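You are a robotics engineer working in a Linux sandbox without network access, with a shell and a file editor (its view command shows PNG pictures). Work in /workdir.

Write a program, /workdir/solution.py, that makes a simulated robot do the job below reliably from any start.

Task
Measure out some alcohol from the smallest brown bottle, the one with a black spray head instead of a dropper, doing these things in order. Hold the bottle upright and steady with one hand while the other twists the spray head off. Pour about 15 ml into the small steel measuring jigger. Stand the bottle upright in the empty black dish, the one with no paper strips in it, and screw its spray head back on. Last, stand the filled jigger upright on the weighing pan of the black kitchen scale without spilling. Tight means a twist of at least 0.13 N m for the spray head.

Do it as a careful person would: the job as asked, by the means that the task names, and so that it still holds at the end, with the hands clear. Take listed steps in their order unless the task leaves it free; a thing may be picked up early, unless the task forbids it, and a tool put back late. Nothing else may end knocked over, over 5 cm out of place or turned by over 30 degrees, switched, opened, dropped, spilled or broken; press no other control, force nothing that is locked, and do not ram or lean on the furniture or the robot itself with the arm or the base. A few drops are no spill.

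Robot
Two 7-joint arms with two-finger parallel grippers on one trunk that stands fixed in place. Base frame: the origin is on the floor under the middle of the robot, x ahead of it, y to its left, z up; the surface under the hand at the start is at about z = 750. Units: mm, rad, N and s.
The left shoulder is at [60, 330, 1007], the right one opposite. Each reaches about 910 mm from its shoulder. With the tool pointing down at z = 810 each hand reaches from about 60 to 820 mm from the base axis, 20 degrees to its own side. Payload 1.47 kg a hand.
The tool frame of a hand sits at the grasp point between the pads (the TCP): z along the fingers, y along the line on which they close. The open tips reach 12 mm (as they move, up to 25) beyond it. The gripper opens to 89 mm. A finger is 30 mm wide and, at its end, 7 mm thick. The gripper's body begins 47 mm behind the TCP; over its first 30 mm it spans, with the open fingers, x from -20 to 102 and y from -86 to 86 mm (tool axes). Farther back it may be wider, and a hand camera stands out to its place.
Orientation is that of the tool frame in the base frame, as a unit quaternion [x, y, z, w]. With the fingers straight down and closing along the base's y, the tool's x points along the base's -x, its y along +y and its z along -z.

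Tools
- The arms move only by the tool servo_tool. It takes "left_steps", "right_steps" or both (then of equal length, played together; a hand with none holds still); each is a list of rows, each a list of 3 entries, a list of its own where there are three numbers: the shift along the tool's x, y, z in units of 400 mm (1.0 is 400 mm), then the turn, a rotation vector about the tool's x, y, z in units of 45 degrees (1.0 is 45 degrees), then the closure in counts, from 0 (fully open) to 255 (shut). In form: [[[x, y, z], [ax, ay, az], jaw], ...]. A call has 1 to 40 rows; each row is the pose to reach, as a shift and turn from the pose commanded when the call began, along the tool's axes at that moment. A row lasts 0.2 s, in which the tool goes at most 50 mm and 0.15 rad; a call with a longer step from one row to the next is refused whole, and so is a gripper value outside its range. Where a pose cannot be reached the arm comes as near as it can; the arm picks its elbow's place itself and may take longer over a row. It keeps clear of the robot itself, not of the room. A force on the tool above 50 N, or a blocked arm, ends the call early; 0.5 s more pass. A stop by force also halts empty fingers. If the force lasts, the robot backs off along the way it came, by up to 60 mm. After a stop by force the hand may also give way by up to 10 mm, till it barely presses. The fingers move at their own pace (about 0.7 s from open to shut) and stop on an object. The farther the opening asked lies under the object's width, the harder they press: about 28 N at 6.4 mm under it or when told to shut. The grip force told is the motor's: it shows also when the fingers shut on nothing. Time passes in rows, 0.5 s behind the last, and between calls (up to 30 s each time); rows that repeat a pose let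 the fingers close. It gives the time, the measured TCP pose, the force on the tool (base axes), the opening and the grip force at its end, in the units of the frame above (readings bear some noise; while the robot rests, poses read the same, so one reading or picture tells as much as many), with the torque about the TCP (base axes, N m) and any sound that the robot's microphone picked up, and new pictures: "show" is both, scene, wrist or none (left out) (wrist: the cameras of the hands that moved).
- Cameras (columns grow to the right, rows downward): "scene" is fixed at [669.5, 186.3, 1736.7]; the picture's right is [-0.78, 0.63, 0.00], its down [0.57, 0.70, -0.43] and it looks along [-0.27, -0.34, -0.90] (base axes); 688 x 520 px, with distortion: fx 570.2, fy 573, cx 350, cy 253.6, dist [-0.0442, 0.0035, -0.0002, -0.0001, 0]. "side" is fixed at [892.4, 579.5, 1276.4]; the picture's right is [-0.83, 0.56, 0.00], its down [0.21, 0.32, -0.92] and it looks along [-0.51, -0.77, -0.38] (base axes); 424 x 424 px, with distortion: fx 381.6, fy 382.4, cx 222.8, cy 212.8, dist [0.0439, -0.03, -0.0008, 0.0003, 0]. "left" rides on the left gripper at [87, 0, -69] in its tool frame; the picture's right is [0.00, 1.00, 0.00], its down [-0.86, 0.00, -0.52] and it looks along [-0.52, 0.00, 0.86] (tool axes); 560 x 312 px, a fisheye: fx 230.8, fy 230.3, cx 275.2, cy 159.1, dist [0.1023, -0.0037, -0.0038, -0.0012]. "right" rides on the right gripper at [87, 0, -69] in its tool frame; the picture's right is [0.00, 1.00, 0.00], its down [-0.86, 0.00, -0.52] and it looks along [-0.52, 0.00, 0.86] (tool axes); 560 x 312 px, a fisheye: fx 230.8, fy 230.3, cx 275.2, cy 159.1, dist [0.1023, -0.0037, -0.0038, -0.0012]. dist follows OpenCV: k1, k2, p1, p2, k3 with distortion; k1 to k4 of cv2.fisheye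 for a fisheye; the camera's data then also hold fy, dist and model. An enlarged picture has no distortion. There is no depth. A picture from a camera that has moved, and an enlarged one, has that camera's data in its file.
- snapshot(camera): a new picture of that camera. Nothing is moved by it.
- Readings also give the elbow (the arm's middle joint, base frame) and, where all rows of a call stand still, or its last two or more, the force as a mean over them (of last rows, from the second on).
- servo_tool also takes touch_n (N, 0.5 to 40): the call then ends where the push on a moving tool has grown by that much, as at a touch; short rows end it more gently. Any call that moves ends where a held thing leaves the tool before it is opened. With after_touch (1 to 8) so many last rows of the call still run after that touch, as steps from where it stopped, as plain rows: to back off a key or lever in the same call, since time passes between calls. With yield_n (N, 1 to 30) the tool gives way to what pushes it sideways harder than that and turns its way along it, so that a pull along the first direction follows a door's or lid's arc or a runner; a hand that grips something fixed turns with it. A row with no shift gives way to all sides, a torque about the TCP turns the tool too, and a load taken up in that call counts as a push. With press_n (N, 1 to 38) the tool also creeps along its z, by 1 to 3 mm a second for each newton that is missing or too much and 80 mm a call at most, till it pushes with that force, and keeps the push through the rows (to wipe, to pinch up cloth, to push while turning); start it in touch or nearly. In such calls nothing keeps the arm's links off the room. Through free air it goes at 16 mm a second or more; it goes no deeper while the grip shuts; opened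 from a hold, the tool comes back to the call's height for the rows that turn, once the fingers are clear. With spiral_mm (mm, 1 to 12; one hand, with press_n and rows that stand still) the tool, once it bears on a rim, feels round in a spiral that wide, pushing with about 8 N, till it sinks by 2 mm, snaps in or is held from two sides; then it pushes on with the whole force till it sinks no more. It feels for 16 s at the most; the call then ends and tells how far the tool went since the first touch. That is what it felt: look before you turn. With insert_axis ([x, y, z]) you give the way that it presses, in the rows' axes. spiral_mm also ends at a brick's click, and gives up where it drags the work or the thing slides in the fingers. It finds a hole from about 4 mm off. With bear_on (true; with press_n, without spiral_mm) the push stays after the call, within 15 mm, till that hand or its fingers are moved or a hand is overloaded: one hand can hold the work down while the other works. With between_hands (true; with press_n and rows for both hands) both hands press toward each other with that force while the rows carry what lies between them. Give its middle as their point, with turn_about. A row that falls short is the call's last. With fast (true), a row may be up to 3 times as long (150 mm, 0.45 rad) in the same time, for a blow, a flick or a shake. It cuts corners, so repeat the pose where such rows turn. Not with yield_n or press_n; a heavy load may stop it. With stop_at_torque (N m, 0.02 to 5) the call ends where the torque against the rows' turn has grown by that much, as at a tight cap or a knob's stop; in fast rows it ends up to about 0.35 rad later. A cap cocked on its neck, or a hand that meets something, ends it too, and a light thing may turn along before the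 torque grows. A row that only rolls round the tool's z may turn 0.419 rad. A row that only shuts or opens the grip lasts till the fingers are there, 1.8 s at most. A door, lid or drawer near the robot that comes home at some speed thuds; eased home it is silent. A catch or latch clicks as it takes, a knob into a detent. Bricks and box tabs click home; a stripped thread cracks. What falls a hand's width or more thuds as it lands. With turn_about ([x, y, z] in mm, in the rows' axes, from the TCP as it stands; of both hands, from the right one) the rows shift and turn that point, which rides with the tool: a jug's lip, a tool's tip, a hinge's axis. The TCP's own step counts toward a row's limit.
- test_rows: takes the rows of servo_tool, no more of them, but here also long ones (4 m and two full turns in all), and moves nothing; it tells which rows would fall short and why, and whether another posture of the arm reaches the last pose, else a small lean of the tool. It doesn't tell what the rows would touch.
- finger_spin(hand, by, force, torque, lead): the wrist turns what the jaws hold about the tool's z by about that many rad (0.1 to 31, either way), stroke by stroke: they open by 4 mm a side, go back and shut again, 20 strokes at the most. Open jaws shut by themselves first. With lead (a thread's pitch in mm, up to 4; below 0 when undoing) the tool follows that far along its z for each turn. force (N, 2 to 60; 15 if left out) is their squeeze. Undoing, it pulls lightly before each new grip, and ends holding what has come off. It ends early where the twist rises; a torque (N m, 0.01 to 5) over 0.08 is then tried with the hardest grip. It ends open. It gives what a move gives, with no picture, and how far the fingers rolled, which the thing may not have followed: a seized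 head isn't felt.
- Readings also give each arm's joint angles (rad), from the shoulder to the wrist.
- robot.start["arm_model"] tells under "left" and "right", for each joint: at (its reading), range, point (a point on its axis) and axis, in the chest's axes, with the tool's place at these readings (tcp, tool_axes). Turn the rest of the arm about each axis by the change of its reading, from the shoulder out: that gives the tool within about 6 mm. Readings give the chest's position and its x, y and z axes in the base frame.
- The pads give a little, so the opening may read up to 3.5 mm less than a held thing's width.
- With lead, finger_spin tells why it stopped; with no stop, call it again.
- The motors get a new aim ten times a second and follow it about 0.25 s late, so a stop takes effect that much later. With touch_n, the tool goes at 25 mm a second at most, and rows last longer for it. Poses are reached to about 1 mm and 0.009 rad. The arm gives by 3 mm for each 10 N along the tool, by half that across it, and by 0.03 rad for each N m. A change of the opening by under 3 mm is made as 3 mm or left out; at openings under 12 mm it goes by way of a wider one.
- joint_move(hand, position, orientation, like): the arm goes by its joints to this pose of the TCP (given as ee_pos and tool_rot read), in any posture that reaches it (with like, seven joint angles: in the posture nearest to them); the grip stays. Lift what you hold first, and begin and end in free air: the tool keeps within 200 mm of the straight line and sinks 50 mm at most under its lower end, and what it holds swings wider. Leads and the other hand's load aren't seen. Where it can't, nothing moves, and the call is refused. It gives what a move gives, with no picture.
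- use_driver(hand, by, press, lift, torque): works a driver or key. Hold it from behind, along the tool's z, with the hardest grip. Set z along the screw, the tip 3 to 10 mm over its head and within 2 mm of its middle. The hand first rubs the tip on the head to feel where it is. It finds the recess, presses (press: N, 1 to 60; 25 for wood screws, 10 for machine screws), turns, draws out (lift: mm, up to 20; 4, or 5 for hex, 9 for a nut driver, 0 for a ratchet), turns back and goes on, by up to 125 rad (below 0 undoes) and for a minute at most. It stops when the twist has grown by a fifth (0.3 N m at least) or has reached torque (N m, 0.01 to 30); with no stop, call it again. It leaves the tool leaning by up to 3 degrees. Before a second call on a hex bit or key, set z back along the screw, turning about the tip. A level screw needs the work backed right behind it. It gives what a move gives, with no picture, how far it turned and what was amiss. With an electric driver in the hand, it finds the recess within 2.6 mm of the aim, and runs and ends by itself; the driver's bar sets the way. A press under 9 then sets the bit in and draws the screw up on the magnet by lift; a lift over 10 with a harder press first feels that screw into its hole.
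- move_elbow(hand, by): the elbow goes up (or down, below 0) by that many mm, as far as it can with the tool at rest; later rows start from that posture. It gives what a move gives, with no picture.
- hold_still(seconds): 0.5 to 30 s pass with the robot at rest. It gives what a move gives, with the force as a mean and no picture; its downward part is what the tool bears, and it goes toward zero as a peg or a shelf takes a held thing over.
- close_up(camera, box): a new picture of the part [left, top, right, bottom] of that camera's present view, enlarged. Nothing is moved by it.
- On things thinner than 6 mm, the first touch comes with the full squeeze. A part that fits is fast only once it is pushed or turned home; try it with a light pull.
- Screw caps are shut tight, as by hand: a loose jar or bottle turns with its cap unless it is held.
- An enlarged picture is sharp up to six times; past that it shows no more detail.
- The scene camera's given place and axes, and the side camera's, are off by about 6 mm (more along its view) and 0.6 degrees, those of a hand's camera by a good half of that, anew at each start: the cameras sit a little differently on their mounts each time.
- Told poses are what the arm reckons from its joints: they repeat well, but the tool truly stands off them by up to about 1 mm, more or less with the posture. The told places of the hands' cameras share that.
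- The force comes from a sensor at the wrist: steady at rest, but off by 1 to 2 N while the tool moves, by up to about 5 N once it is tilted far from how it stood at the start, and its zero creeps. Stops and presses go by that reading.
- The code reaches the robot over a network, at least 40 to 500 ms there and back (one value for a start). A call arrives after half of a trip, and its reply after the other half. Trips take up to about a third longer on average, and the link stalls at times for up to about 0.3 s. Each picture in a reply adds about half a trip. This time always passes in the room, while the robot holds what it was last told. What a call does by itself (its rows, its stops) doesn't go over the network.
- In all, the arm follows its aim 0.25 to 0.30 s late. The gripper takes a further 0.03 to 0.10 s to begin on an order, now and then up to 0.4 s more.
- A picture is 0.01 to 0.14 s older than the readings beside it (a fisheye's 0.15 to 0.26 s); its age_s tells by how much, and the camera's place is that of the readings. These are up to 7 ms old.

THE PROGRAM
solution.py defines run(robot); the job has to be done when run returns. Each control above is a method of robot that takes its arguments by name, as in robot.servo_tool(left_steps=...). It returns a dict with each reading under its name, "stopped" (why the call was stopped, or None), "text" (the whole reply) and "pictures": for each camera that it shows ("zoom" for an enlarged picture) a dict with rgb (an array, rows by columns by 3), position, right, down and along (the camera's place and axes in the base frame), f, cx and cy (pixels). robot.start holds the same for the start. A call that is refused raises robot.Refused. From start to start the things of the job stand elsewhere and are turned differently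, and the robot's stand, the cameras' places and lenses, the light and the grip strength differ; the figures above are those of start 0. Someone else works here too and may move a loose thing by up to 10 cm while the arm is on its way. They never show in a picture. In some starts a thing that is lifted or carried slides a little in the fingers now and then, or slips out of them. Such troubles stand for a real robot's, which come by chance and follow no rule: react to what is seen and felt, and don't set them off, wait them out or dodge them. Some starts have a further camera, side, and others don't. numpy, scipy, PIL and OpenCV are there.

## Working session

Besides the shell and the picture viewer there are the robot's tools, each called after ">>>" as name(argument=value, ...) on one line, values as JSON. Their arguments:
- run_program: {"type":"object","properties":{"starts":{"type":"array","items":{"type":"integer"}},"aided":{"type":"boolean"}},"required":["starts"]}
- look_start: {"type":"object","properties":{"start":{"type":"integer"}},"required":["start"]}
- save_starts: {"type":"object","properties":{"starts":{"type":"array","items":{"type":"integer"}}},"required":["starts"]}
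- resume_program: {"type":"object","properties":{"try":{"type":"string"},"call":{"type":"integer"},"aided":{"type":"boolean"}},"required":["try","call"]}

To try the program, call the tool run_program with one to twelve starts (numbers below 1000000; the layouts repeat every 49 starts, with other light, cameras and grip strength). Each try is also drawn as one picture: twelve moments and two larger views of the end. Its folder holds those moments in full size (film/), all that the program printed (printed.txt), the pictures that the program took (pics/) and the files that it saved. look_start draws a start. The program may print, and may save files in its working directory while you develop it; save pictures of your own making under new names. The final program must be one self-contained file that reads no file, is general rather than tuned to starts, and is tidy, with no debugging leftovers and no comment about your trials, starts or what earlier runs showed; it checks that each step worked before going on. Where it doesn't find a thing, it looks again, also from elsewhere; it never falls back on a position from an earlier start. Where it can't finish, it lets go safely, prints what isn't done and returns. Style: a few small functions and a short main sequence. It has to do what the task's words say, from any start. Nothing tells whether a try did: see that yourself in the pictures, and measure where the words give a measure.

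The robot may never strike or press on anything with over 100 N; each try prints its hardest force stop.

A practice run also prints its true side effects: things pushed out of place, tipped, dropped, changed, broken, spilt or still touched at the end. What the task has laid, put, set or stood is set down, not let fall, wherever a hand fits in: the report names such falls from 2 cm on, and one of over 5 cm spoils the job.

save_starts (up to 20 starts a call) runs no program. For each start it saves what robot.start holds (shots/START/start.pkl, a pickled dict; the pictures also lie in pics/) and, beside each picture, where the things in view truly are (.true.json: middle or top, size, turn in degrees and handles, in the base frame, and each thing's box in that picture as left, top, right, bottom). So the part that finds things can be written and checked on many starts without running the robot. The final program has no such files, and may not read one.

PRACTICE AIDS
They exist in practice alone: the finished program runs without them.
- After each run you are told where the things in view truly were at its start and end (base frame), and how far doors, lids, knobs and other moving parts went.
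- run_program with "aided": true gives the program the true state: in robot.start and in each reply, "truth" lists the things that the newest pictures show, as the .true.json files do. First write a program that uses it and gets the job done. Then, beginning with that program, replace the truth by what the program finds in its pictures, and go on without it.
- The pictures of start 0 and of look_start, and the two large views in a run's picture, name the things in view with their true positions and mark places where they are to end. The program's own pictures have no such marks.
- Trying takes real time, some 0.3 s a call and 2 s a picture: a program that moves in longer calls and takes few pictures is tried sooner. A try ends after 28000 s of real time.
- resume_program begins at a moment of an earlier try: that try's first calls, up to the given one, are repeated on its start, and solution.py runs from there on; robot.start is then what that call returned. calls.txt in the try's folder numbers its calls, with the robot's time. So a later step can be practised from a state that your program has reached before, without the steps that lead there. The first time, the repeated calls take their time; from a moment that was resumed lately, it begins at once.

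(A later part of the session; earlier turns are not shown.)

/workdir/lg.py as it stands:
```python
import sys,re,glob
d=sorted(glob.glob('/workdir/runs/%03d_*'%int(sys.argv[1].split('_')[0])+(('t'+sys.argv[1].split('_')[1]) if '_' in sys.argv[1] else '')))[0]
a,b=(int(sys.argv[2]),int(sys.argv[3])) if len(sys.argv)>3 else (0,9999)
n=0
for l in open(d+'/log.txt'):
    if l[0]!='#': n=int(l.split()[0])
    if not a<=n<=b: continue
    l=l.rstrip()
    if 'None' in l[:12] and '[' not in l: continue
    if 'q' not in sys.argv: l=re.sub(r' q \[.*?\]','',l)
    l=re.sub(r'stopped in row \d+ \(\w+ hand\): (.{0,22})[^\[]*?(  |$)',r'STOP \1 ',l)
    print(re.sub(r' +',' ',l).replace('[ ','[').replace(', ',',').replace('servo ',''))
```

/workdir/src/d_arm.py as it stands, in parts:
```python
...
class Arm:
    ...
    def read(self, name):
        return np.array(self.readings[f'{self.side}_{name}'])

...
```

>>> run_program(starts=[54,72,73,74,75,76,77,78,79,80,81,83], aided=true)

```text
start 54: the program ran to its end; ended at 394 s after 210 calls; force stops 0; side effects: none; picture: runs/062_start54/film.png
truly, at the start (base frame, mm): spray bottle middle [725.0, -194.0, 790.0], turned -50.0 degrees; jigger middle [707.0, 58.0, 793.0], turned -25.0 degrees; empty dish middle [315.0, -119.0, 765.0], turned 42.0 degrees; kitchen scale pan top [388.0, 80.0, 768.0], turned -90.0 degrees; kitchen scale middle [370.0, 80.0, 759.0], turned -90.0 degrees; kitchen scale tare button middle [284.0, 25.0, 769.0], slid to -0.0 (shut 0.0, open 2.0); record card middle [598.0, 64.0, 751.0], turned -88.0 degrees
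truly, at the end (base frame, mm): spray bottle middle [315.0, -120.0, 795.0], turned -29.0 degrees; jigger middle [386.0, 80.0, 811.0], turned 44.0 degrees; empty dish middle [315.0, -119.0, 765.0], turned 42.0 degrees; kitchen scale pan top [388.0, 80.0, 768.0], turned -90.0 degrees; ink pad middle [560.0, 625.0, 758.0], turned -90.0 degrees; rubber stamp middle [495.0, 735.0, 789.0], turned -90.0 degrees; metal sheet middle [629.0, -538.0, 751.0], turned -93.0 degrees; used glove middle [591.0, 348.0, 764.0]; candle jar middle [689.0, -451.0, 798.0], turned -20.0 degrees; dial middle [520.0, 825.0, 798.0], turned to 0.0 degrees (shut 0.0, open 355.0); scent menu middle [620.0, 347.0, 751.0], turned -88.0 degrees
truly, parts that move: kitchen scale tare button slides from 0 (shut) to 2 (open) mm: -0 at the start, -0 to -0 on the way, -0 at the end; spray button slides from 0 (shut) to 4 (open) mm: -0 at the start, -0 to -0 on the way, -0 at the end; dial turns from 0 (shut) to 355 (open) degrees: 0 at the start, 0 to 0 on the way, 0 at the end

start 72: the program ran to its end; ended at 393 s after 215 calls; force stops 0; side effects: none; picture: runs/062_start72/film.png
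truly, at the start (base frame, mm): spray bottle middle [775.0, -94.0, 790.0], turned -50.0 degrees; jigger middle [802.0, 19.0, 793.0], turned 175.0 degrees; empty dish middle [499.0, -121.0, 765.0], turned -147.0 degrees; kitchen scale pan top [438.0, 180.0, 768.0], turned -90.0 degrees; kitchen scale middle [420.0, 180.0, 759.0], turned -90.0 degrees; kitchen scale tare button middle [334.0, 125.0, 769.0], slid to -0.0 (shut 0.0, open 2.0); record card middle [648.0, 164.0, 751.0], turned -88.0 degrees; paper straw middle [661.0, 329.0, 756.0], turned 177.0 degrees
truly, at the end (base frame, mm): spray bottle middle [502.0, -119.0, 795.0], turned -58.0 degrees; jigger middle [437.0, 178.0, 811.0], turned -68.0 degrees; empty dish middle [499.0, -121.0, 765.0], turned -147.0 degrees; kitchen scale pan top [438.0, 180.0, 768.0], turned -90.0 degrees; used glove middle [641.0, 448.0, 764.0]; ink pad middle [610.0, 725.0, 758.0], turned -90.0 degrees; scent menu middle [670.0, 447.0, 751.0], turned -88.0 degrees
truly, parts that move: kitchen scale tare button slides from 0 (shut) to 2 (open) mm: -0 at the start, -0 to -0 on the way, -0 at the end; spray button slides from 0 (shut) to 4 (open) mm: -0 at the start, -0 to -0 on the way, -0 at the end

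start 73: the program ran to its end; ended at 385 s after 208 calls; force stops 0; side effects: none; picture: runs/062_start73/film.png
truly, at the start (base frame, mm): spray bottle middle [775.0, -144.0, 790.0], turned -50.0 degrees; jigger middle [773.0, 98.0, 793.0], turned -90.0 degrees; empty dish middle [448.0, -267.0, 765.0], turned 43.0 degrees; kitchen scale pan top [438.0, 130.0, 768.0], turned -90.0 degrees; kitchen scale tare button middle [334.0, 75.0, 769.0], slid to -0.0 (shut 0.0, open 2.0); kitchen scale middle [420.0, 130.0, 759.0], turned -90.0 degrees
truly, at the end (base frame, mm): spray bottle middle [447.0, -267.0, 795.0], turned -74.0 degrees; jigger middle [432.0, 127.0, 811.0], turned -85.0 degrees; empty dish middle [448.0, -267.0, 765.0], turned 43.0 degrees; kitchen scale pan top [438.0, 130.0, 768.0], turned -90.0 degrees; spray button middle [447.0, -267.0, 859.0], slid to -0.0 (shut 0.0, open 4.0); spray head middle [447.0, -267.0, 806.0], turned -15.0 degrees; ink pad middle [610.0, 675.0, 758.0], turned -90.0 degrees; used glove middle [641.0, 398.0, 764.0]; rubber stamp middle [545.0, 785.0, 789.0], turned -90.0 degrees; metal sheet middle [679.0, -488.0, 751.0], turned -93.0 degrees
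truly, parts that move: kitchen scale tare button slides from 0 (shut) to 2 (open) mm: -0 at the start, -0 to -0 on the way, -0 at the end; spray button slides from 0 (shut) to 4 (open) mm: -0 at the start, -0 to -0 on the way, -0 at the end

start 74: the program ran to its end; ended at 378 s after 219 calls; force stops 0; side effects: none; picture: runs/062_start74/film.png
truly, at the start (base frame, mm): spray bottle middle [725.0, -194.0, 790.0], turned -50.0 degrees; jigger middle [723.0, 47.0, 793.0], turned -90.0 degrees; empty dish middle [365.0, -298.0, 765.0], turned -88.0 degrees; kitchen scale pan top [388.0, 80.0, 768.0], turned -90.0 degrees; kitchen scale middle [370.0, 80.0, 759.0], turned -90.0 degrees; kitchen scale tare button middle [284.0, 25.0, 769.0], slid to -0.0 (shut 0.0, open 2.0)
truly, at the end (base frame, mm): spray bottle middle [363.0, -299.0, 795.0], turned -39.0 degrees; jigger middle [386.0, 76.0, 811.0], turned -110.0 degrees; empty dish middle [365.0, -298.0, 765.0], turned -88.0 degrees; kitchen scale pan top [388.0, 80.0, 768.0], turned -90.0 degrees; spray button middle [363.0, -299.0, 859.0], slid to -0.0 (shut 0.0, open 4.0); spray head middle [363.0, -299.0, 806.0], turned 21.0 degrees; ink pad middle [560.0, 625.0, 758.0], turned -90.0 degrees; rubber stamp middle [495.0, 735.0, 789.0], turned -90.0 degrees; metal sheet middle [629.0, -538.0, 751.0], turned -93.0 degrees; used glove middle [591.0, 348.0, 764.0]; candle jar middle [689.0, -451.0, 798.0], turned -20.0 degrees; dial middle [520.0, 825.0, 798.0], turned to 0.0 degrees (shut 0.0, open 355.0); scent menu middle [620.0, 347.0, 751.0], turned -88.0 degrees
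truly, parts that move: kitchen scale tare button slides from 0 (shut) to 2 (open) mm: -0 at the start, -0 to -0 on the way, -0 at the end; spray button slides from 0 (shut) to 4 (open) mm: -0 at the start, -0 to -0 on the way, -0 at the end; dial turns from 0 (shut) to 355 (open) degrees: 0 at the start, 0 to 0 on the way, 0 at the end

start 75: the program ran to its end; ended at 382 s after 220 calls; force stops 0; side effects: none; picture: runs/062_start75/film.png
truly, at the start (base frame, mm): spray bottle middle [725.0, -144.0, 790.0], turned -50.0 degrees; jigger middle [714.0, 127.0, 793.0], turned 90.0 degrees; empty dish middle [342.0, -396.0, 765.0], turned -116.0 degrees; kitchen scale pan top [388.0, 130.0, 768.0], turned -90.0 degrees; kitchen scale middle [370.0, 130.0, 759.0], turned -90.0 degrees; kitchen scale tare button middle [284.0, 75.0, 769.0], slid to -0.0 (shut 0.0, open 2.0); record card middle [598.0, 114.0, 751.0], turned -88.0 degrees; paper straw middle [611.0, 279.0, 756.0], turned 177.0 degrees; instruction card middle [635.0, 263.0, 752.0], turned -90.0 degrees
truly, at the end (base frame, mm): spray bottle middle [342.0, -393.0, 795.0], turned -80.0 degrees; jigger middle [389.0, 128.0, 811.0], turned 121.0 degrees; empty dish middle [342.0, -396.0, 765.0], turned -116.0 degrees; kitchen scale pan top [388.0, 130.0, 768.0], turned -90.0 degrees; spray button middle [342.0, -393.0, 859.0], slid to -0.0 (shut 0.0, open 4.0); spray head middle [342.0, -393.0, 806.0], turned -144.0 degrees; ink pad middle [560.0, 675.0, 758.0], turned -90.0 degrees; used glove middle [591.0, 398.0, 764.0]; metal sheet middle [629.0, -488.0, 751.0], turned -93.0 degrees; rubber stamp middle [495.0, 785.0, 789.0], turned -90.0 degrees; scent menu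 middle [620.0, 397.0, 751.0], turned -88.0 degrees; candle jar middle [689.0, -401.0, 798.0], turned -20.0 degrees
truly, parts that move: kitchen scale tare button slides from 0 (shut) to 2 (open) mm: -0 at the start, -0 to -0 on the way, -0 at the end; spray button slides from 0 (shut) to 4 (open) mm: -0 at the start, -0 to -0 on the way, -0 at the end

start 76: the program ran to its end; ended at 373 s after 212 calls; force stops 0; side effects: none; picture: runs/062_start76/film.png
truly, at the start (base frame, mm): spray bottle middle [725.0, -94.0, 790.0], turned -50.0 degrees; jigger middle [714.0, 154.0, 793.0], turned -152.0 degrees; empty dish middle [346.0, -199.0, 765.0], turned 159.0 degrees; kitchen scale pan top [388.0, 180.0, 768.0], turned -90.0 degrees; kitchen scale middle [370.0, 180.0, 759.0], turned -90.0 degrees; kitchen scale tare button middle [284.0, 125.0, 769.0], slid to -0.0 (shut 0.0, open 2.0)
truly, at the end (base frame, mm): spray bottle middle [345.0, -199.0, 795.0], turned -109.0 degrees; jigger middle [384.0, 180.0, 811.0], turned -179.0 degrees; empty dish middle [346.0, -199.0, 765.0], turned 159.0 degrees; kitchen scale pan top [388.0, 180.0, 768.0], turned -90.0 degrees; used glove middle [591.0, 448.0, 764.0]; spray button middle [345.0, -199.0, 859.0], slid to -0.0 (shut 0.0, open 4.0); scent menu middle [620.0, 447.0, 751.0], turned -88.0 degrees; spray head middle [345.0, -199.0, 806.0], turned -51.0 degrees; metal sheet middle [629.0, -438.0, 751.0], turned -93.0 degrees; ink pad middle [560.0, 725.0, 758.0], turned -90.0 degrees; metal sheet middle [633.0, 374.0, 750.0], turned -89.0 degrees; paper straw middle [611.0, 329.0, 756.0], turned 177.0 degrees
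truly, parts that move: kitchen scale tare button slides from 0 (shut) to 2 (open) mm: -0 at the start, -0 to -0 on the way, -0 at the end; spray button slides from 0 (shut) to 4 (open) mm: -0 at the start, -0 to -0 on the way, -0 at the end

start 77: the program ran to its end; ended at 424 s after 246 calls; force stops 0; side effects: none; picture: runs/062_start77/film.png
truly, at the start (base frame, mm): spray bottle middle [725.0, -94.0, 790.0], turned -50.0 degrees; jigger middle [753.0, -7.0, 793.0], turned -95.0 degrees; empty dish middle [370.0, -304.0, 765.0], turned -141.0 degrees; kitchen scale pan top [388.0, 180.0, 768.0], turned -90.0 degrees; kitchen scale tare button middle [284.0, 125.0, 769.0], slid to -0.0 (shut 0.0, open 2.0); kitchen scale middle [370.0, 180.0, 759.0], turned -90.0 degrees; record card middle [598.0, 164.0, 751.0], turned -88.0 degrees; spray button middle [725.0, -94.0, 854.0], slid to -0.0 (shut 0.0, open 4.0); spray head middle [725.0, -94.0, 801.0], turned -50.0 degrees; candle jar middle [689.0, -351.0, 798.0], turned -20.0 degrees
truly, at the end (base frame, mm): spray bottle middle [368.0, -306.0, 795.0], turned -52.0 degrees; jigger middle [383.0, 176.0, 811.0], turned -68.0 degrees; empty dish middle [370.0, -304.0, 765.0], turned -141.0 degrees; kitchen scale pan top [388.0, 180.0, 768.0], turned -90.0 degrees; spray button middle [368.0, -306.0, 859.0], slid to -0.0 (shut 0.0, open 4.0); spray head middle [368.0, -306.0, 806.0], turned -100.0 degrees; used glove middle [591.0, 448.0, 764.0]; scent menu middle [620.0, 447.0, 751.0], turned -88.0 degrees; ink pad middle [560.0, 725.0, 758.0], turned -90.0 degrees; metal sheet middle [629.0, -438.0, 751.0], turned -93.0 degrees; metal sheet middle [633.0, 374.0,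 750.0], turned -89.0 degrees; paper straw middle [611.0, 329.0, 756.0], turned 177.0 degrees
truly, parts that move: kitchen scale tare button slides from 0 (shut) to 2 (open) mm: -0 at the start, -0 to -0 on the way, -0 at the end; spray button slides from 0 (shut) to 4 (open) mm: -0 at the start, -0 to -0 on the way, -0 at the end

start 78: the program ran to its end; ended at 526 s after 262 calls; force stops 0; side effects: none; picture: runs/062_start78/film.png
truly, at the start (base frame, mm): spray bottle middle [725.0, -94.0, 790.0], turned -50.0 degrees; jigger middle [729.0, 183.0, 793.0], turned -90.0 degrees; empty dish middle [352.0, -126.0, 765.0], turned -68.0 degrees; kitchen scale pan top [388.0, 180.0, 768.0], turned -90.0 degrees; kitchen scale middle [370.0, 180.0, 759.0], turned -90.0 degrees; kitchen scale tare button middle [284.0, 125.0, 769.0], slid to -0.0 (shut 0.0, open 2.0); metal sheet middle [629.0, -438.0, 751.0], turned -93.0 degrees; scent strip middle [774.0, -640.0, 750.0], turned 8.0 degrees; record card middle [598.0, 164.0, 751.0], turned -88.0 degrees; scent strip middle [780.0, -600.0, 750.0], turned 21.0 degrees
truly, at the end (base frame, mm): spray bottle middle [351.0, -124.0, 795.0], turned -122.0 degrees; jigger middle [387.0, 181.0, 811.0], turned -48.0 degrees; empty dish middle [352.0, -126.0, 765.0], turned -68.0 degrees; kitchen scale pan top [388.0, 180.0, 768.0], turned -90.0 degrees; used glove middle [591.0, 448.0, 764.0]; scent menu middle [620.0, 447.0, 751.0], turned -88.0 degrees; ink pad middle [560.0, 725.0, 758.0], turned -90.0 degrees; metal sheet middle [629.0, -438.0, 751.0], turned -93.0 degrees; metal sheet middle [633.0, 374.0, 750.0], turned -89.0 degrees; paper straw middle [611.0, 329.0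, 756.0], turned 177.0 degrees
truly, parts that move: kitchen scale tare button slides from 0 (shut) to 2 (open) mm: -0 at the start, -0 to -0 on the way, -0 at the end; spray button slides from 0 (shut) to 4 (open) mm: -0 at the start, -0 to -0 on the way, -0 at the end

start 79: the program ran to its end; ended at 409 s after 211 calls; force stops 0; side effects: none; picture: runs/062_start79/film.png
truly, at the start (base frame, mm): spray bottle middle [775.0, -144.0, 790.0], turned -50.0 degrees; jigger middle [773.0, 97.0, 793.0], turned -90.0 degrees; empty dish middle [457.0, -263.0, 765.0], turned 142.0 degrees; kitchen scale pan top [438.0, 130.0, 768.0], turned -90.0 degrees; kitchen scale tare button middle [334.0, 75.0, 769.0], slid to -0.0 (shut 0.0, open 2.0); kitchen scale middle [420.0, 130.0, 759.0], turned -90.0 degrees
truly, at the end (base frame, mm): spray bottle middle [456.0, -264.0, 795.0], turned -79.0 degrees; jigger middle [432.0, 125.0, 811.0], turned -86.0 degrees; empty dish middle [457.0, -263.0, 765.0], turned 142.0 degrees; kitchen scale pan top [438.0, 130.0, 768.0], turned -90.0 degrees; spray button middle [456.0, -264.0, 859.0], slid to -0.0 (shut 0.0, open 4.0); spray head middle [456.0, -264.0, 806.0], turned -18.0 degrees; ink pad middle [610.0, 675.0, 758.0], turned -90.0 degrees; used glove middle [641.0, 398.0, 764.0]; rubber stamp middle [545.0, 785.0, 789.0], turned -90.0 degrees; metal sheet middle [679.0, -488.0, 751.0], turned -93.0 degrees
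truly, parts that move: kitchen scale tare button slides from 0 (shut) to 2 (open) mm: -0 at the start, -0 to -0 on the way, -0 at the end; spray button slides from 0 (shut) to 4 (open) mm: -0 at the start, -0 to -0 on the way, -0 at the end

start 80: the program ran to its end; ended at 361 s after 209 calls; force stops 0; side effects: none; picture: runs/062_start80/film.png
truly, at the start (base frame, mm): spray bottle middle [725.0, -94.0, 790.0], turned -50.0 degrees; jigger middle [785.0, -6.0, 793.0], turned -158.0 degrees; empty dish middle [387.0, -197.0, 765.0], turned -169.0 degrees; kitchen scale pan top [388.0, 180.0, 768.0], turned -90.0 degrees; kitchen scale middle [370.0, 180.0, 759.0], turned -90.0 degrees; kitchen scale tare button middle [284.0, 125.0, 769.0], slid to -0.0 (shut 0.0, open 2.0)
truly, at the end (base frame, mm): spray bottle middle [386.0, -198.0, 795.0], turned -105.0 degrees; jigger middle [382.0, 179.0, 811.0], turned -135.0 degrees; empty dish middle [387.0, -197.0, 765.0], turned -169.0 degrees; kitchen scale pan top [388.0, 180.0, 768.0], turned -90.0 degrees; used glove middle [591.0, 448.0, 764.0]; spray button middle [386.0, -198.0, 859.0], slid to -0.0 (shut 0.0, open 4.0); spray head middle [386.0, -198.0, 806.0], turned -45.0 degrees; scent menu middle [620.0, 447.0, 751.0], turned -88.0 degrees; metal sheet middle [629.0, -438.0, 751.0], turned -93.0 degrees; ink pad middle [560.0, 725.0, 758.0], turned -90.0 degrees; metal sheet middle [633.0, 374.0, 750.0], turned -89.0 degrees; paper straw middle [611.0, 329.0, 756.0], turned 177.0 degrees
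truly, parts that move: kitchen scale tare button slides from 0 (shut) to 2 (open) mm: -0 at the start, -0 to -0 on the way, -0 at the end; spray button slides from 0 (shut) to 4 (open) mm: -0 at the start, -0 to -0 on the way, -0 at the end

start 81: the program ran to its end; ended at 366 s after 209 calls; force stops 0; side effects: none; picture: runs/062_start81/film.png
truly, at the start (base frame, mm): spray bottle middle [725.0, -144.0, 790.0], turned -50.0 degrees; jigger middle [713.0, 137.0, 793.0], turned -87.0 degrees; empty dish middle [449.0, -238.0, 765.0], turned -27.0 degrees; kitchen scale pan top [388.0, 130.0, 768.0], turned -90.0 degrees; kitchen scale middle [370.0, 130.0, 759.0], turned -90.0 degrees; kitchen scale tare button middle [284.0, 75.0, 769.0], slid to -0.0 (shut 0.0, open 2.0)
truly, at the end (base frame, mm): spray bottle middle [448.0, -237.0, 795.0], turned -112.0 degrees; jigger middle [381.0, 130.0, 811.0], turned -89.0 degrees; empty dish middle [449.0, -238.0, 765.0], turned -27.0 degrees; kitchen scale pan top [388.0, 130.0, 768.0], turned -90.0 degrees; spray button middle [448.0, -237.0, 859.0], slid to -0.0 (shut 0.0, open 4.0); spray head middle [448.0, -237.0, 806.0], turned -52.0 degrees; ink pad middle [560.0, 675.0, 758.0], turned -90.0 degrees; used glove middle [591.0, 398.0, 764.0]; metal sheet middle [629.0, -488.0, 751.0], turned -93.0 degrees; rubber stamp middle [495.0, 785.0, 789.0], turned -90.0 degrees; scent menu middle [620.0, 397.0, 751.0], turned -88.0 degrees; candle jar middle [689.0, -401.0, 798.0], turned -20.0 degrees
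truly, parts that move: kitchen scale tare button slides from 0 (shut) to 2 (open) mm: -0 at the start, -0 to -0 on the way, -0 at the end; spray button slides from 0 (shut) to 4 (open) mm: -0 at the start, -0 to -0 on the way, -0 at the end

start 83: the program ran to its end; ended at 446 s after 249 calls; force stops 0; side effects: none; picture: runs/062_start83/film.png
truly, at the start (base frame, mm): spray bottle middle [725.0, -44.0, 790.0], turned -50.0 degrees; jigger middle [723.0, 197.0, 793.0], turned -90.0 degrees; empty dish middle [421.0, -218.0, 765.0], turned -38.0 degrees; kitchen scale pan top [388.0, 230.0, 768.0], turned -90.0 degrees; kitchen scale middle [370.0, 230.0, 759.0], turned -90.0 degrees; kitchen scale tare button middle [284.0, 175.0, 769.0], slid to -0.0 (shut 0.0, open 2.0); record card middle [598.0, 214.0, 751.0], turned -88.0 degrees; paper straw middle [611.0, 379.0, 756.0], turned 177.0 degrees; instruction card middle [635.0, 363.0, 752.0], turned -90.0 degrees; scent menu middle [640.0, 370.0, 751.0], turned -91.0 degrees
truly, at the end (base frame, mm): spray bottle middle [421.0, -220.0, 795.0], turned -74.0 degrees; jigger middle [384.0, 229.0, 811.0], turned -135.0 degrees; empty dish middle [421.0, -218.0, 765.0], turned -38.0 degrees; kitchen scale pan top [388.0, 230.0, 768.0], turned -90.0 degrees; spray button middle [421.0, -220.0, 859.0], slid to -0.0 (shut 0.0, open 4.0); used glove middle [591.0, 498.0, 764.0]; spray head middle [421.0, -220.0, 806.0], turned -19.0 degrees; scent menu middle [620.0, 497.0, 751.0], turned -88.0 degrees; paper straw middle [611.0, 379.0, 756.0], turned 177.0 degrees; metal sheet middle [633.0, 424.0, 750.0], turned -89.0 degrees; metal sheet middle [629.0, -388.0, 751.0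], turned -93.0 degrees; kitchen scale middle [370.0, 230.0, 759.0], turned -90.0 degrees; instruction card middle [635.0, 363.0, 752.0], turned -90.0 degrees; scent menu middle [640.0, 370.0, 751.0], turned -91.0 degrees
truly, parts that move: kitchen scale tare button slides from 0 (shut) to 2 (open) mm: -0 at the start, -0 to -0 on the way, -0 at the end; spray button slides from 0 (shut) to 4 (open) mm: -0 at the start, -0 to -0 on the way, -0 at the end
```

```bash
cd /workdir; python ev.py 62; grep -c "fall short" runs/062_*/log.txt | tr '\n' ' '; grep -h "fall short" runs/062_*/log.txt | cut -c1-160
```

```text
54 | slid(0.81,-0.7) final 14.54 | pour 79 [9.7, 10.7, 12.4, 13.8] turned 362.60
72 | slid(0.89,-0.6) final 15.67 | pour 79 [11.0, 12.0, 12.4, 15.7] turned 362.30
73 | slid(0.90,-0.7) final 15.29 | pour 79 [10.3, 11.3, 14.5, 15.7] turned 363.10
74 | slid(0.87,-1.7) final 15.29 | pour 79 [9.7, 11.7, 12.7, 14.5] turned 362.04
75 | slid(0.83,-3.4) final 14.54 | pour 79 [9.7, 11.0, 13.1, 14.5] turned 500.84
76 | slid(0.86,-1.0) final 15.67 | pour 79 [10.3, 11.7, 13.1, 14.9] turned 361.50
77 | 92:LOSS 99:search bottle 99:search fallen bottle 105:search bottle 105:search fallen bottle 111:search bottle 111:search fallen bottle 117:search bottle 117:search fallen bottle slid(0.90,-1.3) final 14.92 | pour 79 [9.3, 1.2, 13.4, 14.5] turned 362.27
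78 | slid(0.83,-0.7) 153:LOSS 153:heard 174:search fallen head final 15.67 | pour 79 [10.7, 11.7, 12.7, 14.5] turned 404.12
79 | slid(0.79,1.0) final 15.67 | pour 79 [11.3, 12.0, 14.5, 15.3] turned 364.30
80 | slid(0.87,0.3) final 14.92 | pour 79 [10.7, 11.7, 13.1, 14.5] turned 361.84
81 | slid(0.91,-0.7) final 14.92 | pour 79 [10.0, 11.0, 13.1, 14.5] turned 360.97
83 | 24:LOSS 24:heard 31:search fallen jigger 31:search jigger slid(0.85,1.3) final 14.92 | pour 79 [9.7, 10.7, 12.4, 13.8] turned 360.52
runs/062_start54/log.txt:0 runs/062_start72/log.txt:0 runs/062_start73/log.txt:0 runs/062_start74/log.txt:0 runs/062_start75/log.txt:0 runs/062_start76/log.txt:0 runs/062_start77/log.txt:0 runs/062_start78/log.txt:0 runs/062_start79/log.txt:0 runs/062_start80/log.txt:0 runs/062_start81/log.txt:0 runs/062_start83/log.txt:0 
```

View /workdir/v/d.png

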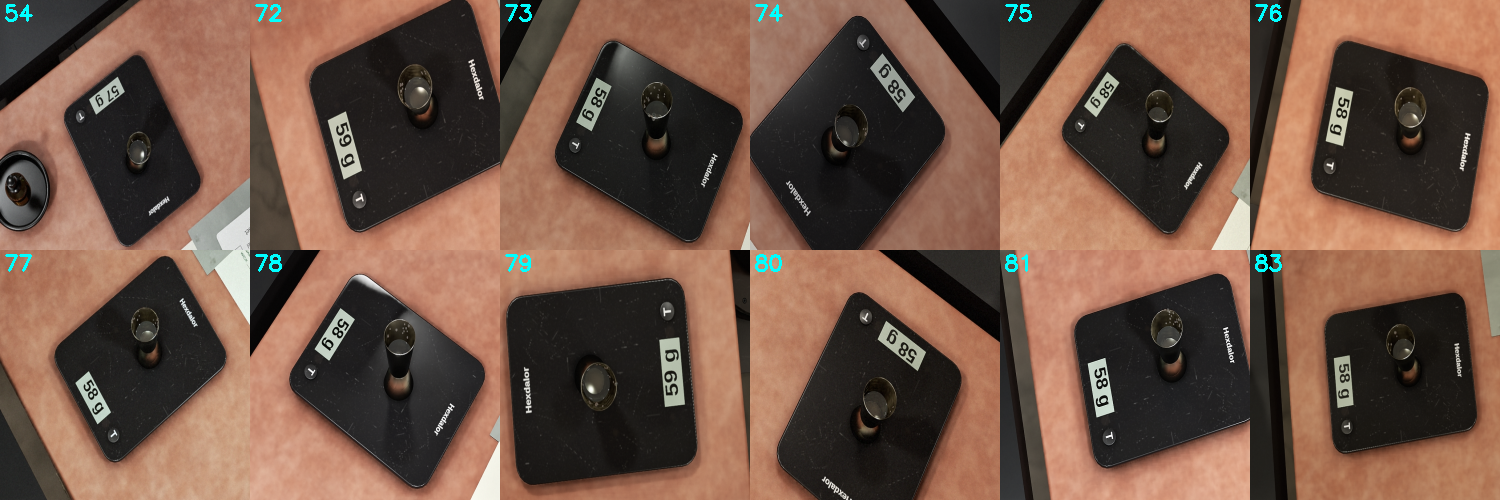

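```bash
cd /workdir && ls -ld --time-style=full-iso runs/060_* runs/061_* runs/062_start54 runs/062_start83 | cut -c30-; ls -l --time-style=full-iso runs/061_start70 | head; tail -5 runs/061_start70/log.txt; grep -o '"name": "jigger", "centre": [^]]*' shots/21/pics/000_scene.true.json; ps aux --sort=-%cpu | head -5 | cut -c1-200
```

```text
 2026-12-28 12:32:48.176085903 +0000 runs/060_start60
 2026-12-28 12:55:04.656025883 +0000 runs/061_start65
 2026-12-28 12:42:11.880060588 +0000 runs/061_start66
 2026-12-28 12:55:34.332024550 +0000 runs/061_start67
 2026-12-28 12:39:48.488067027 +0000 runs/061_start69
 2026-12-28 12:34:51.828080350 +0000 runs/061_start70
 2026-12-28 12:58:25.140016880 +0000 runs/061_start71
 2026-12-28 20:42:47.578765609 +0000 runs/062_start54
 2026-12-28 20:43:08.670764661 +0000 runs/062_start83
total 9916
-rw-r--r-- 1 agent agent    1713 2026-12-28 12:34:51.830982172 +0000 log.txt
drwxr-xr-x 2 agent agent    4096 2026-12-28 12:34:51.664492830 +0000 pics
-rw-r--r-- 1 agent agent       0 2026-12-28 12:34:09.260914101 +0000 printed.txt
-rw-r--r-- 1 agent agent   60539 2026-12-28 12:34:08.938057421 +0000 solution.py
-rw-r--r-- 1 agent agent 1049674 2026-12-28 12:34:23.757958895 +0000 view001.pkl
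-rw-r--r-- 1 agent agent 1050061 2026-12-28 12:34:28.721058214 +0000 view002.pkl
-rw-r--r-- 1 agent agent  941627 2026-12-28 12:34:32.966263201 +0000 view003.pkl
-rw-r--r-- 1 agent agent 1050136 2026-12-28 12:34:33.365953852 +0000 view004.pkl
-rw-r--r-- 1 agent agent  941627 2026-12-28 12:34:34.768710899 +0000 view005.pkl
11 None r close 
# fine bottle 0.69 [726.8 -43.2 750.    0. ] | true [725, -44, 750, 0, -50] v8
# rough jigger (0.58 [932. 232.   0.]) (0.45 [716. -52.   0.]) (0.45 [996. -80.   0.]) (0.41 [848. 364.   0.]) (0.41 [1000.  184.    0.]) (0.40 [800. 108.   0.]) | true [929, 229, 750, 0, -17] v9
12 None l close 
# fine jigger 0.61 [929.2 228.9 750.    0. ] | true [929, 229, 750, 0, -17] v10
"name": "jigger", "centre": [929.0, 229.0, 793.0
USER       PID %CPU %MEM    VSZ   RSS TTY      STAT START   TIME COMMAND
root     10891  0.5  0.0      0     0 ?        I    20:20   0:11 [kdamond.0]
root         1  0.3  0.3  66832 14508 ?        S<Ll Dec27   4:40 /process_api --firecracker-init --addr 0.0.0.0:2024 --max-ws-buffer-size 32768 --block-local-connections --log-vsock-port 5002 --contro
root     11136  0.0  0.0      0     0 ?        I    20:29   0:00 [kworker/1:0-virtio_vsock]
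```

```bash
cd /workdir; python lg.py 62_77 91 122 | grep -v "fallen bottle" | cut -c1-190 | head -44; grep -n "# pour" runs/062_start77/log.txt | tail -6; grep "# level" runs/062_start77/log.txt | tail -6
```

```text
91 169.4 r joint [399.6 -520.2 1099.9 39.9 65. ] F [0.2 0. -0.1] Tz 0.01 w 22.0 head[412,-510,1020,25,1]
92 171.6 l [589.1 -135.1 863.3 15.8 15.1] F [-0.6 -0.2 0.2] Tz -0.01 w 0.0 STOP the held thing left th bottle[598,-132,750,0,-44]
93 173.1 l [589.1 -134.7 863.2 15.9 15.1] F [-0.4 -0.1 0.1] Tz -0.02 w 59.9
94 176.2 l [589.3 -135.2 1010.6 15.9 15.1] F [-0.4 0. 0.4] Tz -0.02 w 59.9
95 177.4 l [589.2 -135.2 1010.5 15.9 15.1] F [-0.3 -0.2 0.3] Tz 0.0 w 88.7
96 180.2 l joint [563.8 -186.1 980.7 -37.3 77.2] F [0.1 0.1 0.1] Tz 0.0 w 88.7
98 182.7 l joint [573. -51.3 980. -42.2 79.5] F [0. 0.1 0.3] Tz 0.0 w 88.7
# rough bottle (0.65 [597.2 -135.2 0. ]) (0.47 [729.2 -179.2 0. ]) (0.38 [505.2 -51.2 0. ]) | true [598,-132,750,0,-44] v19
# fine bottle 0.40 [596. -138. 750. 0.] | true [598,-132,750,0,-44] v21
102 190.9 l joint [429.2 -184.7 979.9 -59.9 79.3] F [0.1 0. 0.3] Tz -0.01 w 88.7
104 193.6 l joint [425.9 -48.4 979.8 -51.7 79.5] F [0.2 0.1 0.2] Tz -0.01 w 88.7
# rough bottle (0.60 [599.2 -135.2 0. ]) (0.54 [499.2 -51.2 0. ]) | true [598,-132,750,0,-44] v23
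# fine bottle 0.23 [597.2 -132.8 750. 0. ] | true [598,-132,750,0,-44] v25
108 202.4 l joint [490.5 -225.3 980.1 -52.6 47.7] F [0.1 -0.1 0.4] Tz 0.0 w 88.7
110 204.0 l joint [502.3 -149.2 980.1 -37.4 60.1] F [0.1 -0.2 0.2] Tz 0.0 w 88.7
# rough bottle (0.58 [605.2 -129.2 0. ]) (0.40 [689.2 -325.2 0. ]) (0.36 [681.2 -373.2 0. ]) (0.32 [729.2 -177.2 0. ]) | true [598,-132,750,0,-44] v27
# fine bottle 0.35 [606. -126.4 750. 0. ] | true [598,-132,750,0,-44] v29
114 211.5 l joint [543.7 -27.7 980.2 -30.6 72.1] F [0.2 0. 0.2] Tz -0.01 w 88.7
116 213.0 l joint [570.3 95.8 979.9 -30. 79.5] F [0.1 0. 0.1] Tz 0.0 w 88.7
# rough bottle (0.69 [597.2 -133.2 0. ]) (0.53 [501.2 -49.2 0. ]) | true [598,-132,750,0,-44] v31
# fine bottle 0.50 [598. -132.4 750. 0. ] | true [598,-132,750,0,-44] v33
# plan bottle [598. -132.4 750. 0. ] ((1.47 left -98.68)) | true [598,-132,750,0,-44]
119 223.3 l joint [608. -67.3 998. -98.6 15.1] F [0.4 0. 0.4] Tz -0.07 w 88.7
# fine bottle 0.48 [598. -129.6 750. 0. ] | true [598,-132,750,0,-44] v34
122 225.3 l [612.2 -38.8 844.7 -98.8 15.1] F [0.5 -0.1 0.3] Tz -0.08 w 88.7
242:# pour 83 7.44
246:# pour 84 8.69
250:# pour 85 9.33
254:# pour 86 1.17
258:# pour 87 13.44
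263:# pour 79 14.54
# level 0.77 [498.6 -50.4 751.1] 48.50 0.73 v54
# level 0.77 [498.3 -50.7 751.4] 49.50 0.69 v55
# level 0.75 [498.3 -50.7 751.8] 35.00 0.35 v56
# level 0.75 [498.3 -50.7 751.7] 55.50 0.81 v57
# level 0.80 [498.3 -50.3 751.7] 57.00 0.81 v58
# level 0.56 [383.  176.1 766.2] 57.50 0.76 v66
```

```bash
cd /workdir && n=$(grep -n "# neck" runs/062_start75/log.txt | cut -d: -f1); tail -n +$n runs/062_start75/log.txt | sed 's/ \+/ /g; s/q \[[^]]*\]//' | cut -c1-170 | head -62 | grep -v "w 3[12]\."; echo; grep -B2 "# turned" runs/062_start78/log.txt | sed 's/ \+/ /g; s/q \[[^]]*\]//' | cut -c1-170 | tail -8
```

```text
# neck bottle 0.81 [ 342.3 -394.6 755. 0. ] [ 342. -394.8 755. 0. ] | true [342, -393, 755, 0, -79] v43
# refused joint_move [ 371.1 -457.3 1049. ] [-2. -1.2 0.9 2.2 0.8 1.9 0.4] it found no way there; nothing moved
152 240.4 r joint [ 371.1 -457. 1049.4 -94. 90.4] F [-0.8 0.4 -0.3] Tz 0.0 w 21.6  head[371, -458, 970, 1, -43]
153 None r test_ every row is in reach
154 242.1 r servo [ 342. -395. 996.5 -94. 89.8] F [-1. 0.2 -0.1] Tz 0.0 w 21.6  head[342, -396, 918, 0, -43]
155 243.9 r servo [ 342.7 -394.9 960.6 -59.3 89.7] F [-0.9 0.4 0.1] Tz 0.01 w 21.3  head[343, -396, 884, 0, -8]
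156 250.5 r servo [ 342.4 -394.6 901.6 -59.1 89.9] F [-0.8 0.3 0. ] Tz 0.0 w 21.3  head[343, -395, 825, 0, -8]
157 256.7 r servo [ 342.4 -394.2 853.8 -59.1 89.9] F [-0.9 0.2 0.2] Tz 0.0 w 21.3  stopped in row 28 (right hand): the force on the tool changed by as mu head[343, -395, 
158 261.1 r servo [ 342.2 -394.3 853.8 -129. 90.2] F [-1.5 0.5 2.5] Tz 0.0 w 21.3  head[342, -395, 777, 1, -78]
# turned 69.90 False
161 266.4 r servo [ 342.2 -394.5 850.5 -59.1 90.2] F [-0.7 0.2 0.1] Tz 0.0 w 22.5  head[341, -390, 771, 11, -80]
162 271.6 r servo [ 341.8 -394. 849.6 -129.2 89.7] F [-1. 0.9 0.3] Tz 0.01 w 21.9  bottle[342, -394, 755, 0, -79] head[344, -393, 771, 6, -146]
# turned 140.01 False
165 276.7 r servo [ 342.2 -394.4 849.4 -58.7 90.1] F [-0.1 0.5 0.1] Tz 0.01 w 21.9  bottle[342, -394, 755, 0, -79] head[342, -394, 768, 0, -143]
166 281.2 r servo [ 341.8 -394.1 848.7 -129.4 90.1] F [-0.9 0.3 0.1] Tz 0.01 w 21.9  bottle[342, -393, 755, 0, -79] head[342, -393, 768, 0, 146]
# turned 210.38 False
169 286.4 r servo [ 342.3 -394.2 849.8 -58.9 90.1] F [-0.2 0.2 0.1] Tz 0.01 w 21.6  bottle[342, -394, 755, 0, -79] head[342, -394, 768, 0, 146]
170 290.9 r servo [ 341.8 -394.1 849.3 -129.1 90. ] F [-0.8 0.1 0. ] Tz 0.02 w 21.6  bottle[342, -393, 755, 0, -79] head[342, -393, 767, 0, 76]
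# turned 280.39 False
173 296.0 r servo [ 342.5 -394.3 849.3 -59.2 90. ] F [-0.3 0.6 0. ] Tz 0.01 w 21.9  bottle[342, -394, 755, 0, -79] head[342, -394, 767, 0, 76]
174 300.4 r servo [ 341.6 -394.3 848.6 -128.9 89.9] F [-1.5 1. 0.3] Tz 0.02 w 21.9  head[342, -394, 767, 0, 6]
# turned 350.24 False
177 305.7 r servo [ 342.3 -394.4 849.4 -59.1 89.7] F [-0.2 0.3 0.2] Tz 0.01 w 21.9  bottle[342, -394, 755, 0, -79] head[342, -394, 767, 0, 6]
178 310.1 r servo [ 342. -393.9 848.9 -129.2 90. ] F [-2.1 -0.5 0.4] Tz 0.01 w 21.9  bottle[343, -393, 755, 0, -79] head[343, -393, 766, 0, -64]
# turned 420.35 False
181 315.6 r servo [ 342.2 -394.2 849.6 -59.1 90.2] F [-0.1 0.4 -0.1] Tz 0.01 w 21.9  bottle[342, -394, 755, 0, -79] head[342, -394, 766, 0, -64]
182 320.4 r servo [ 341.8 -394. 848.9 -128.7 90. ] F [-2. 1.1 0. ] Tz 0.18 w 21.9  head[342, -394, 766, 0, -134]
# turned 489.95 False
185 325.5 r servo [ 342.3 -394.2 849.6 -58.7 89.8] F [-0.3 0.5 0.1] Tz 0.02 w 21.6  bottle[342, -394, 755, 0, -79] head[342, -394, 766, 0, -133]
186 327.3 r servo [ 342.3 -393.8 849.5 -70. 89.8] F [-0.6 0.2 0.4] Tz 0.04 w 21.6  stopped in row 4 (right hand): the torque grew by the amount asked; th bottle[342, -393
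# turned 500.84 True
187 328.6 r servo [ 342.3 -393.8 849.5 -70. 89.8] F [-0.8 0.3 0.3] Tz 0.01 w 44.7  head[342, -393, 765, 0, -144]
188 330.2 r servo [ 341.7 -394.4 998. -70. 90.1] F [-0.9 0.2 0.2] Tz 0.0 w 44.7  
189 331.6 r servo [ 341.8 -394.4 997.9 -70. 90.1] F [-0.7 0.2 0.1] Tz 0.01 w 88.8  
190 334.9 r joint [ 400.5 -520.2 1099.8 39.9 65.1] F [-0.5 0.3 0.1] Tz -0.03 w 88.8  
191 336.3 l servo [ 343.5 -387. 797.1 -95.1 14.7] F [-0.3 1.1 -0.4] Tz 0.08 w 62.4  
192 338.3 l servo [ 350.3 -300.3 850.3 -94.8 15. ] F [-0.6 1. 0.1] Tz 0.11 w 62.4  
193 339.8 l servo [ 350.5 -300.1 850.2 -94.9 15.1] F [-0.5 1.1 0. ] Tz 0.09 w 88.8  
194 None l close 
# fine bottle 0.63 [ 342.8 -392.8 755. 0. ] | true [342, -393, 755, 0, -80] v44
195 341.6 l servo [ 348.6 -328.9 1003.4 -95.2 15. ] F [-0.5 0.9 -0.1] Tz 0.09 w 88.8  
# in dish True | true [342, -396, 750, 0, -116]
# plan jigger [510.6 -61.3 750. 0. ] ((0.89 left -0.91) (0.56 right 74.82)) | true [510, -63, 750, 0, 102]
196 345.8 l joint [ 399.4 520.3 1100.1 -39.7 64.9] F [0.1 0.3 0.2] Tz -0.01 w 88.8  
197 348.4 r joint [ 495.7 -115.3 1008.2 74.9 29.9] F [-0.7 0.2 0.4] Tz -0.09 w 88.8  
198 None r test_ every row is in reach
199 None r close 
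# fine jigger 0.66 [511.7 -62.3 750. 0. ] | true [510, -63, 750, 0, 102] v45

--
224 448.2 r servo [ 351.5 -124.8 849.5 -73.7 90.1] F [-1.4 -0.2 0.4] Tz 0.01 w 22.0  
225 452.8 r servo [ 351.3 -124.4 848.7 -143.9 90.1] F [-2.1 -0.6 0.4] Tz -0.01 w 22.0  bottle[351, -125, 755, 0, -121] head[351, -125, 766, 0, -109]
# turned 350.19 False
--
228 458.5 r servo [ 351.4 -124.7 849.2 -73.7 90. ] F [-1.4 -0.4 0.4] Tz 0.02 w 22.0  
229 463.1 r servo [ 351.3 -124.2 848.7 -127.7 90. ] F [-0.2 0.4 0.1] Tz -0.19 w 22.0  stopped in row 16 (right hand): the torque grew by the amount asked; t bottle[351, -
# turned 404.12 True
```

```bash
cd /workdir && cat > t35.py <<'EOF'
import glob,re,numpy as np
n=0; firsts=[]; lasts=[]
for d in sorted(glob.glob('/workdir/runs/04[56]_*')+glob.glob('/workdir/runs/05[45]_*')+glob.glob('/workdir/runs/06[1-9]_*')):
    try: L=open(d+'/log.txt').read().splitlines()
    except: continue
    P=[(int(l.split()[2]),float(l.split()[3])) for l in L if l.startswith('# pour')]
    S=[l for l in L if l.startswith('# level')]
    T=[l for l in L if l.startswith('# turned') and 'True' in l]
    if T and (len(T)>1 or not 350<float(T[0].split()[2])<375): print(d[-12:],T)
    if not P: continue
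    n+=1; v=np.array([p[1] for p in P])
    firsts.append(next((t for t,x in P if x>1),0)); lasts.append(max(t for t,x in P))
    if (np.diff(v)<-1).any() or (np.diff(v)>4).any(): print(d[-12:],[(t,round(x,1)) for t,x in P if x>0])
print(n,sorted(firsts),sorted(lasts))
EOF
python t35.py
```

```text
/045_start24 [(83, 7.1), (84, 9.0), (85, 10.0), (86, 12.4), (78, 13.4), (87, 14.2), (79, 14.5)]
/045_start27 ['# turned 431.72 True']
/045_start27 [(79, 0.5), (80, 0.5), (81, 2.7), (82, 5.4), (83, 6.5), (84, 8.1), (85, 10.3), (86, 10.0), (87, 14.2), (79, 14.9)]
/045_start29 [(73, 2.4), (74, 0.7), (75, 6.0), (76, 8.1), (77, 8.7), (78, 10.0), (79, 11.0), (80, 13.1), (72, 14.9)]
/046_start30 ['# turned 502.64 True']
/046_start33 [(79, 1.2), (80, 2.7), (81, 0.7), (82, 5.7), (83, 6.8), (84, 9.0), (85, 10.3), (86, 12.0), (87, 13.1), (79, 14.9)]
/046_start39 ['# turned 53.47 True']
/054_start49 [(79, 0.9), (80, 0.5), (81, 4.5), (82, 6.2), (83, 7.8), (84, 9.0), (85, 10.7), (86, 12.0), (87, 13.4), (79, 15.3)]
/054_start53 ['# turned 501.97 True']
/054_start55 [(79, 1.9), (80, 2.7), (83, 8.7), (84, 8.7), (85, 11.3), (86, 11.3), (87, 13.1), (79, 14.5)]
/054_start68 [(79, 1.2), (80, 3.2), (81, 4.5), (82, 5.1), (83, 7.1), (84, 2.2), (85, 10.0), (86, 11.3), (87, 12.4), (79, 14.2)]
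/055_start56 [(81, 3.7), (82, 0.9), (83, 7.8), (84, 10.0), (85, 11.0), (86, 13.1), (78, 14.5)]
/055_start59 [(79, 1.2), (80, 1.4), (81, 2.7), (82, 4.0), (83, 1.2), (84, 6.8), (85, 7.8), (86, 9.0), (87, 11.7), (88, 12.7), (80, 14.9)]
/055_start62 [(79, 1.2), (80, 0.7), (81, 4.8), (82, 6.5), (83, 7.1), (84, 9.3), (85, 10.3), (86, 13.1), (78, 14.2)]
/055_start64 [(81, 4.5), (82, 1.4), (83, 6.8), (84, 9.0), (85, 9.3), (86, 11.0), (87, 13.1), (79, 14.5)]
/061_start67 [(81, 4.8), (82, 5.1), (83, 7.8), (84, 8.4), (85, 10.3), (86, 11.3), (87, 13.4), (79, 15.3)]
/062_start73 [(79, 0.9), (80, 2.4), (83, 2.2), (84, 8.7), (85, 10.3), (86, 11.3), (87, 14.5), (79, 15.7)]
/062_start75 ['# turned 500.84 True']
/062_start77 [(79, 1.7), (80, 2.4), (81, 4.3), (82, 5.4), (83, 7.4), (84, 8.7), (85, 9.3), (86, 1.2), (87, 13.4), (79, 14.5)]
/062_start78 ['# turned 404.12 True']
/062_start79 [(79, 1.7), (80, 0.9), (81, 5.4), (82, 6.8), (83, 7.8), (84, 9.3), (85, 11.3), (86, 12.0), (87, 14.5), (79, 15.3)]
/062_start80 [(81, 0.9), (82, 5.4), (83, 7.1), (84, 8.4), (85, 10.7), (86, 11.7), (87, 13.1), (79, 14.5)]
/062_start81 [(81, 4.5), (82, 6.0), (83, 6.5), (84, 8.4), (85, 10.0), (86, 11.0), (87, 13.1), (79, 14.5)]
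58 [73, 77, 78, 78, 79, 79, 79, 79, 79, 79, 79, 79, 79, 79, 79, 79, 79, 79, 79, 79, 79, 79, 79, 79, 79, 79, 79, 80, 80, 80, 80, 80, 80, 80, 80, 80, 80, 80, 80, 80, 81, 81, 81, 81, 81, 81, 81, 81, 81, 81, 81, 81, 81, 81, 81, 81, 82, 83] [80, 81, 85, 85, 86, 86, 86, 86, 86, 86, 86, 86, 86, 86, 86, 87, 87, 87, 87, 87, 87, 87, 87, 87, 87, 87, 87, 87, 87, 87, 87, 87, 87, 87, 87, 87, 87, 87, 87, 87, 87, 87, 87, 87, 87, 87, 87, 87, 87, 87, 87, 87, 87, 87, 87, 87, 87, 88]
```

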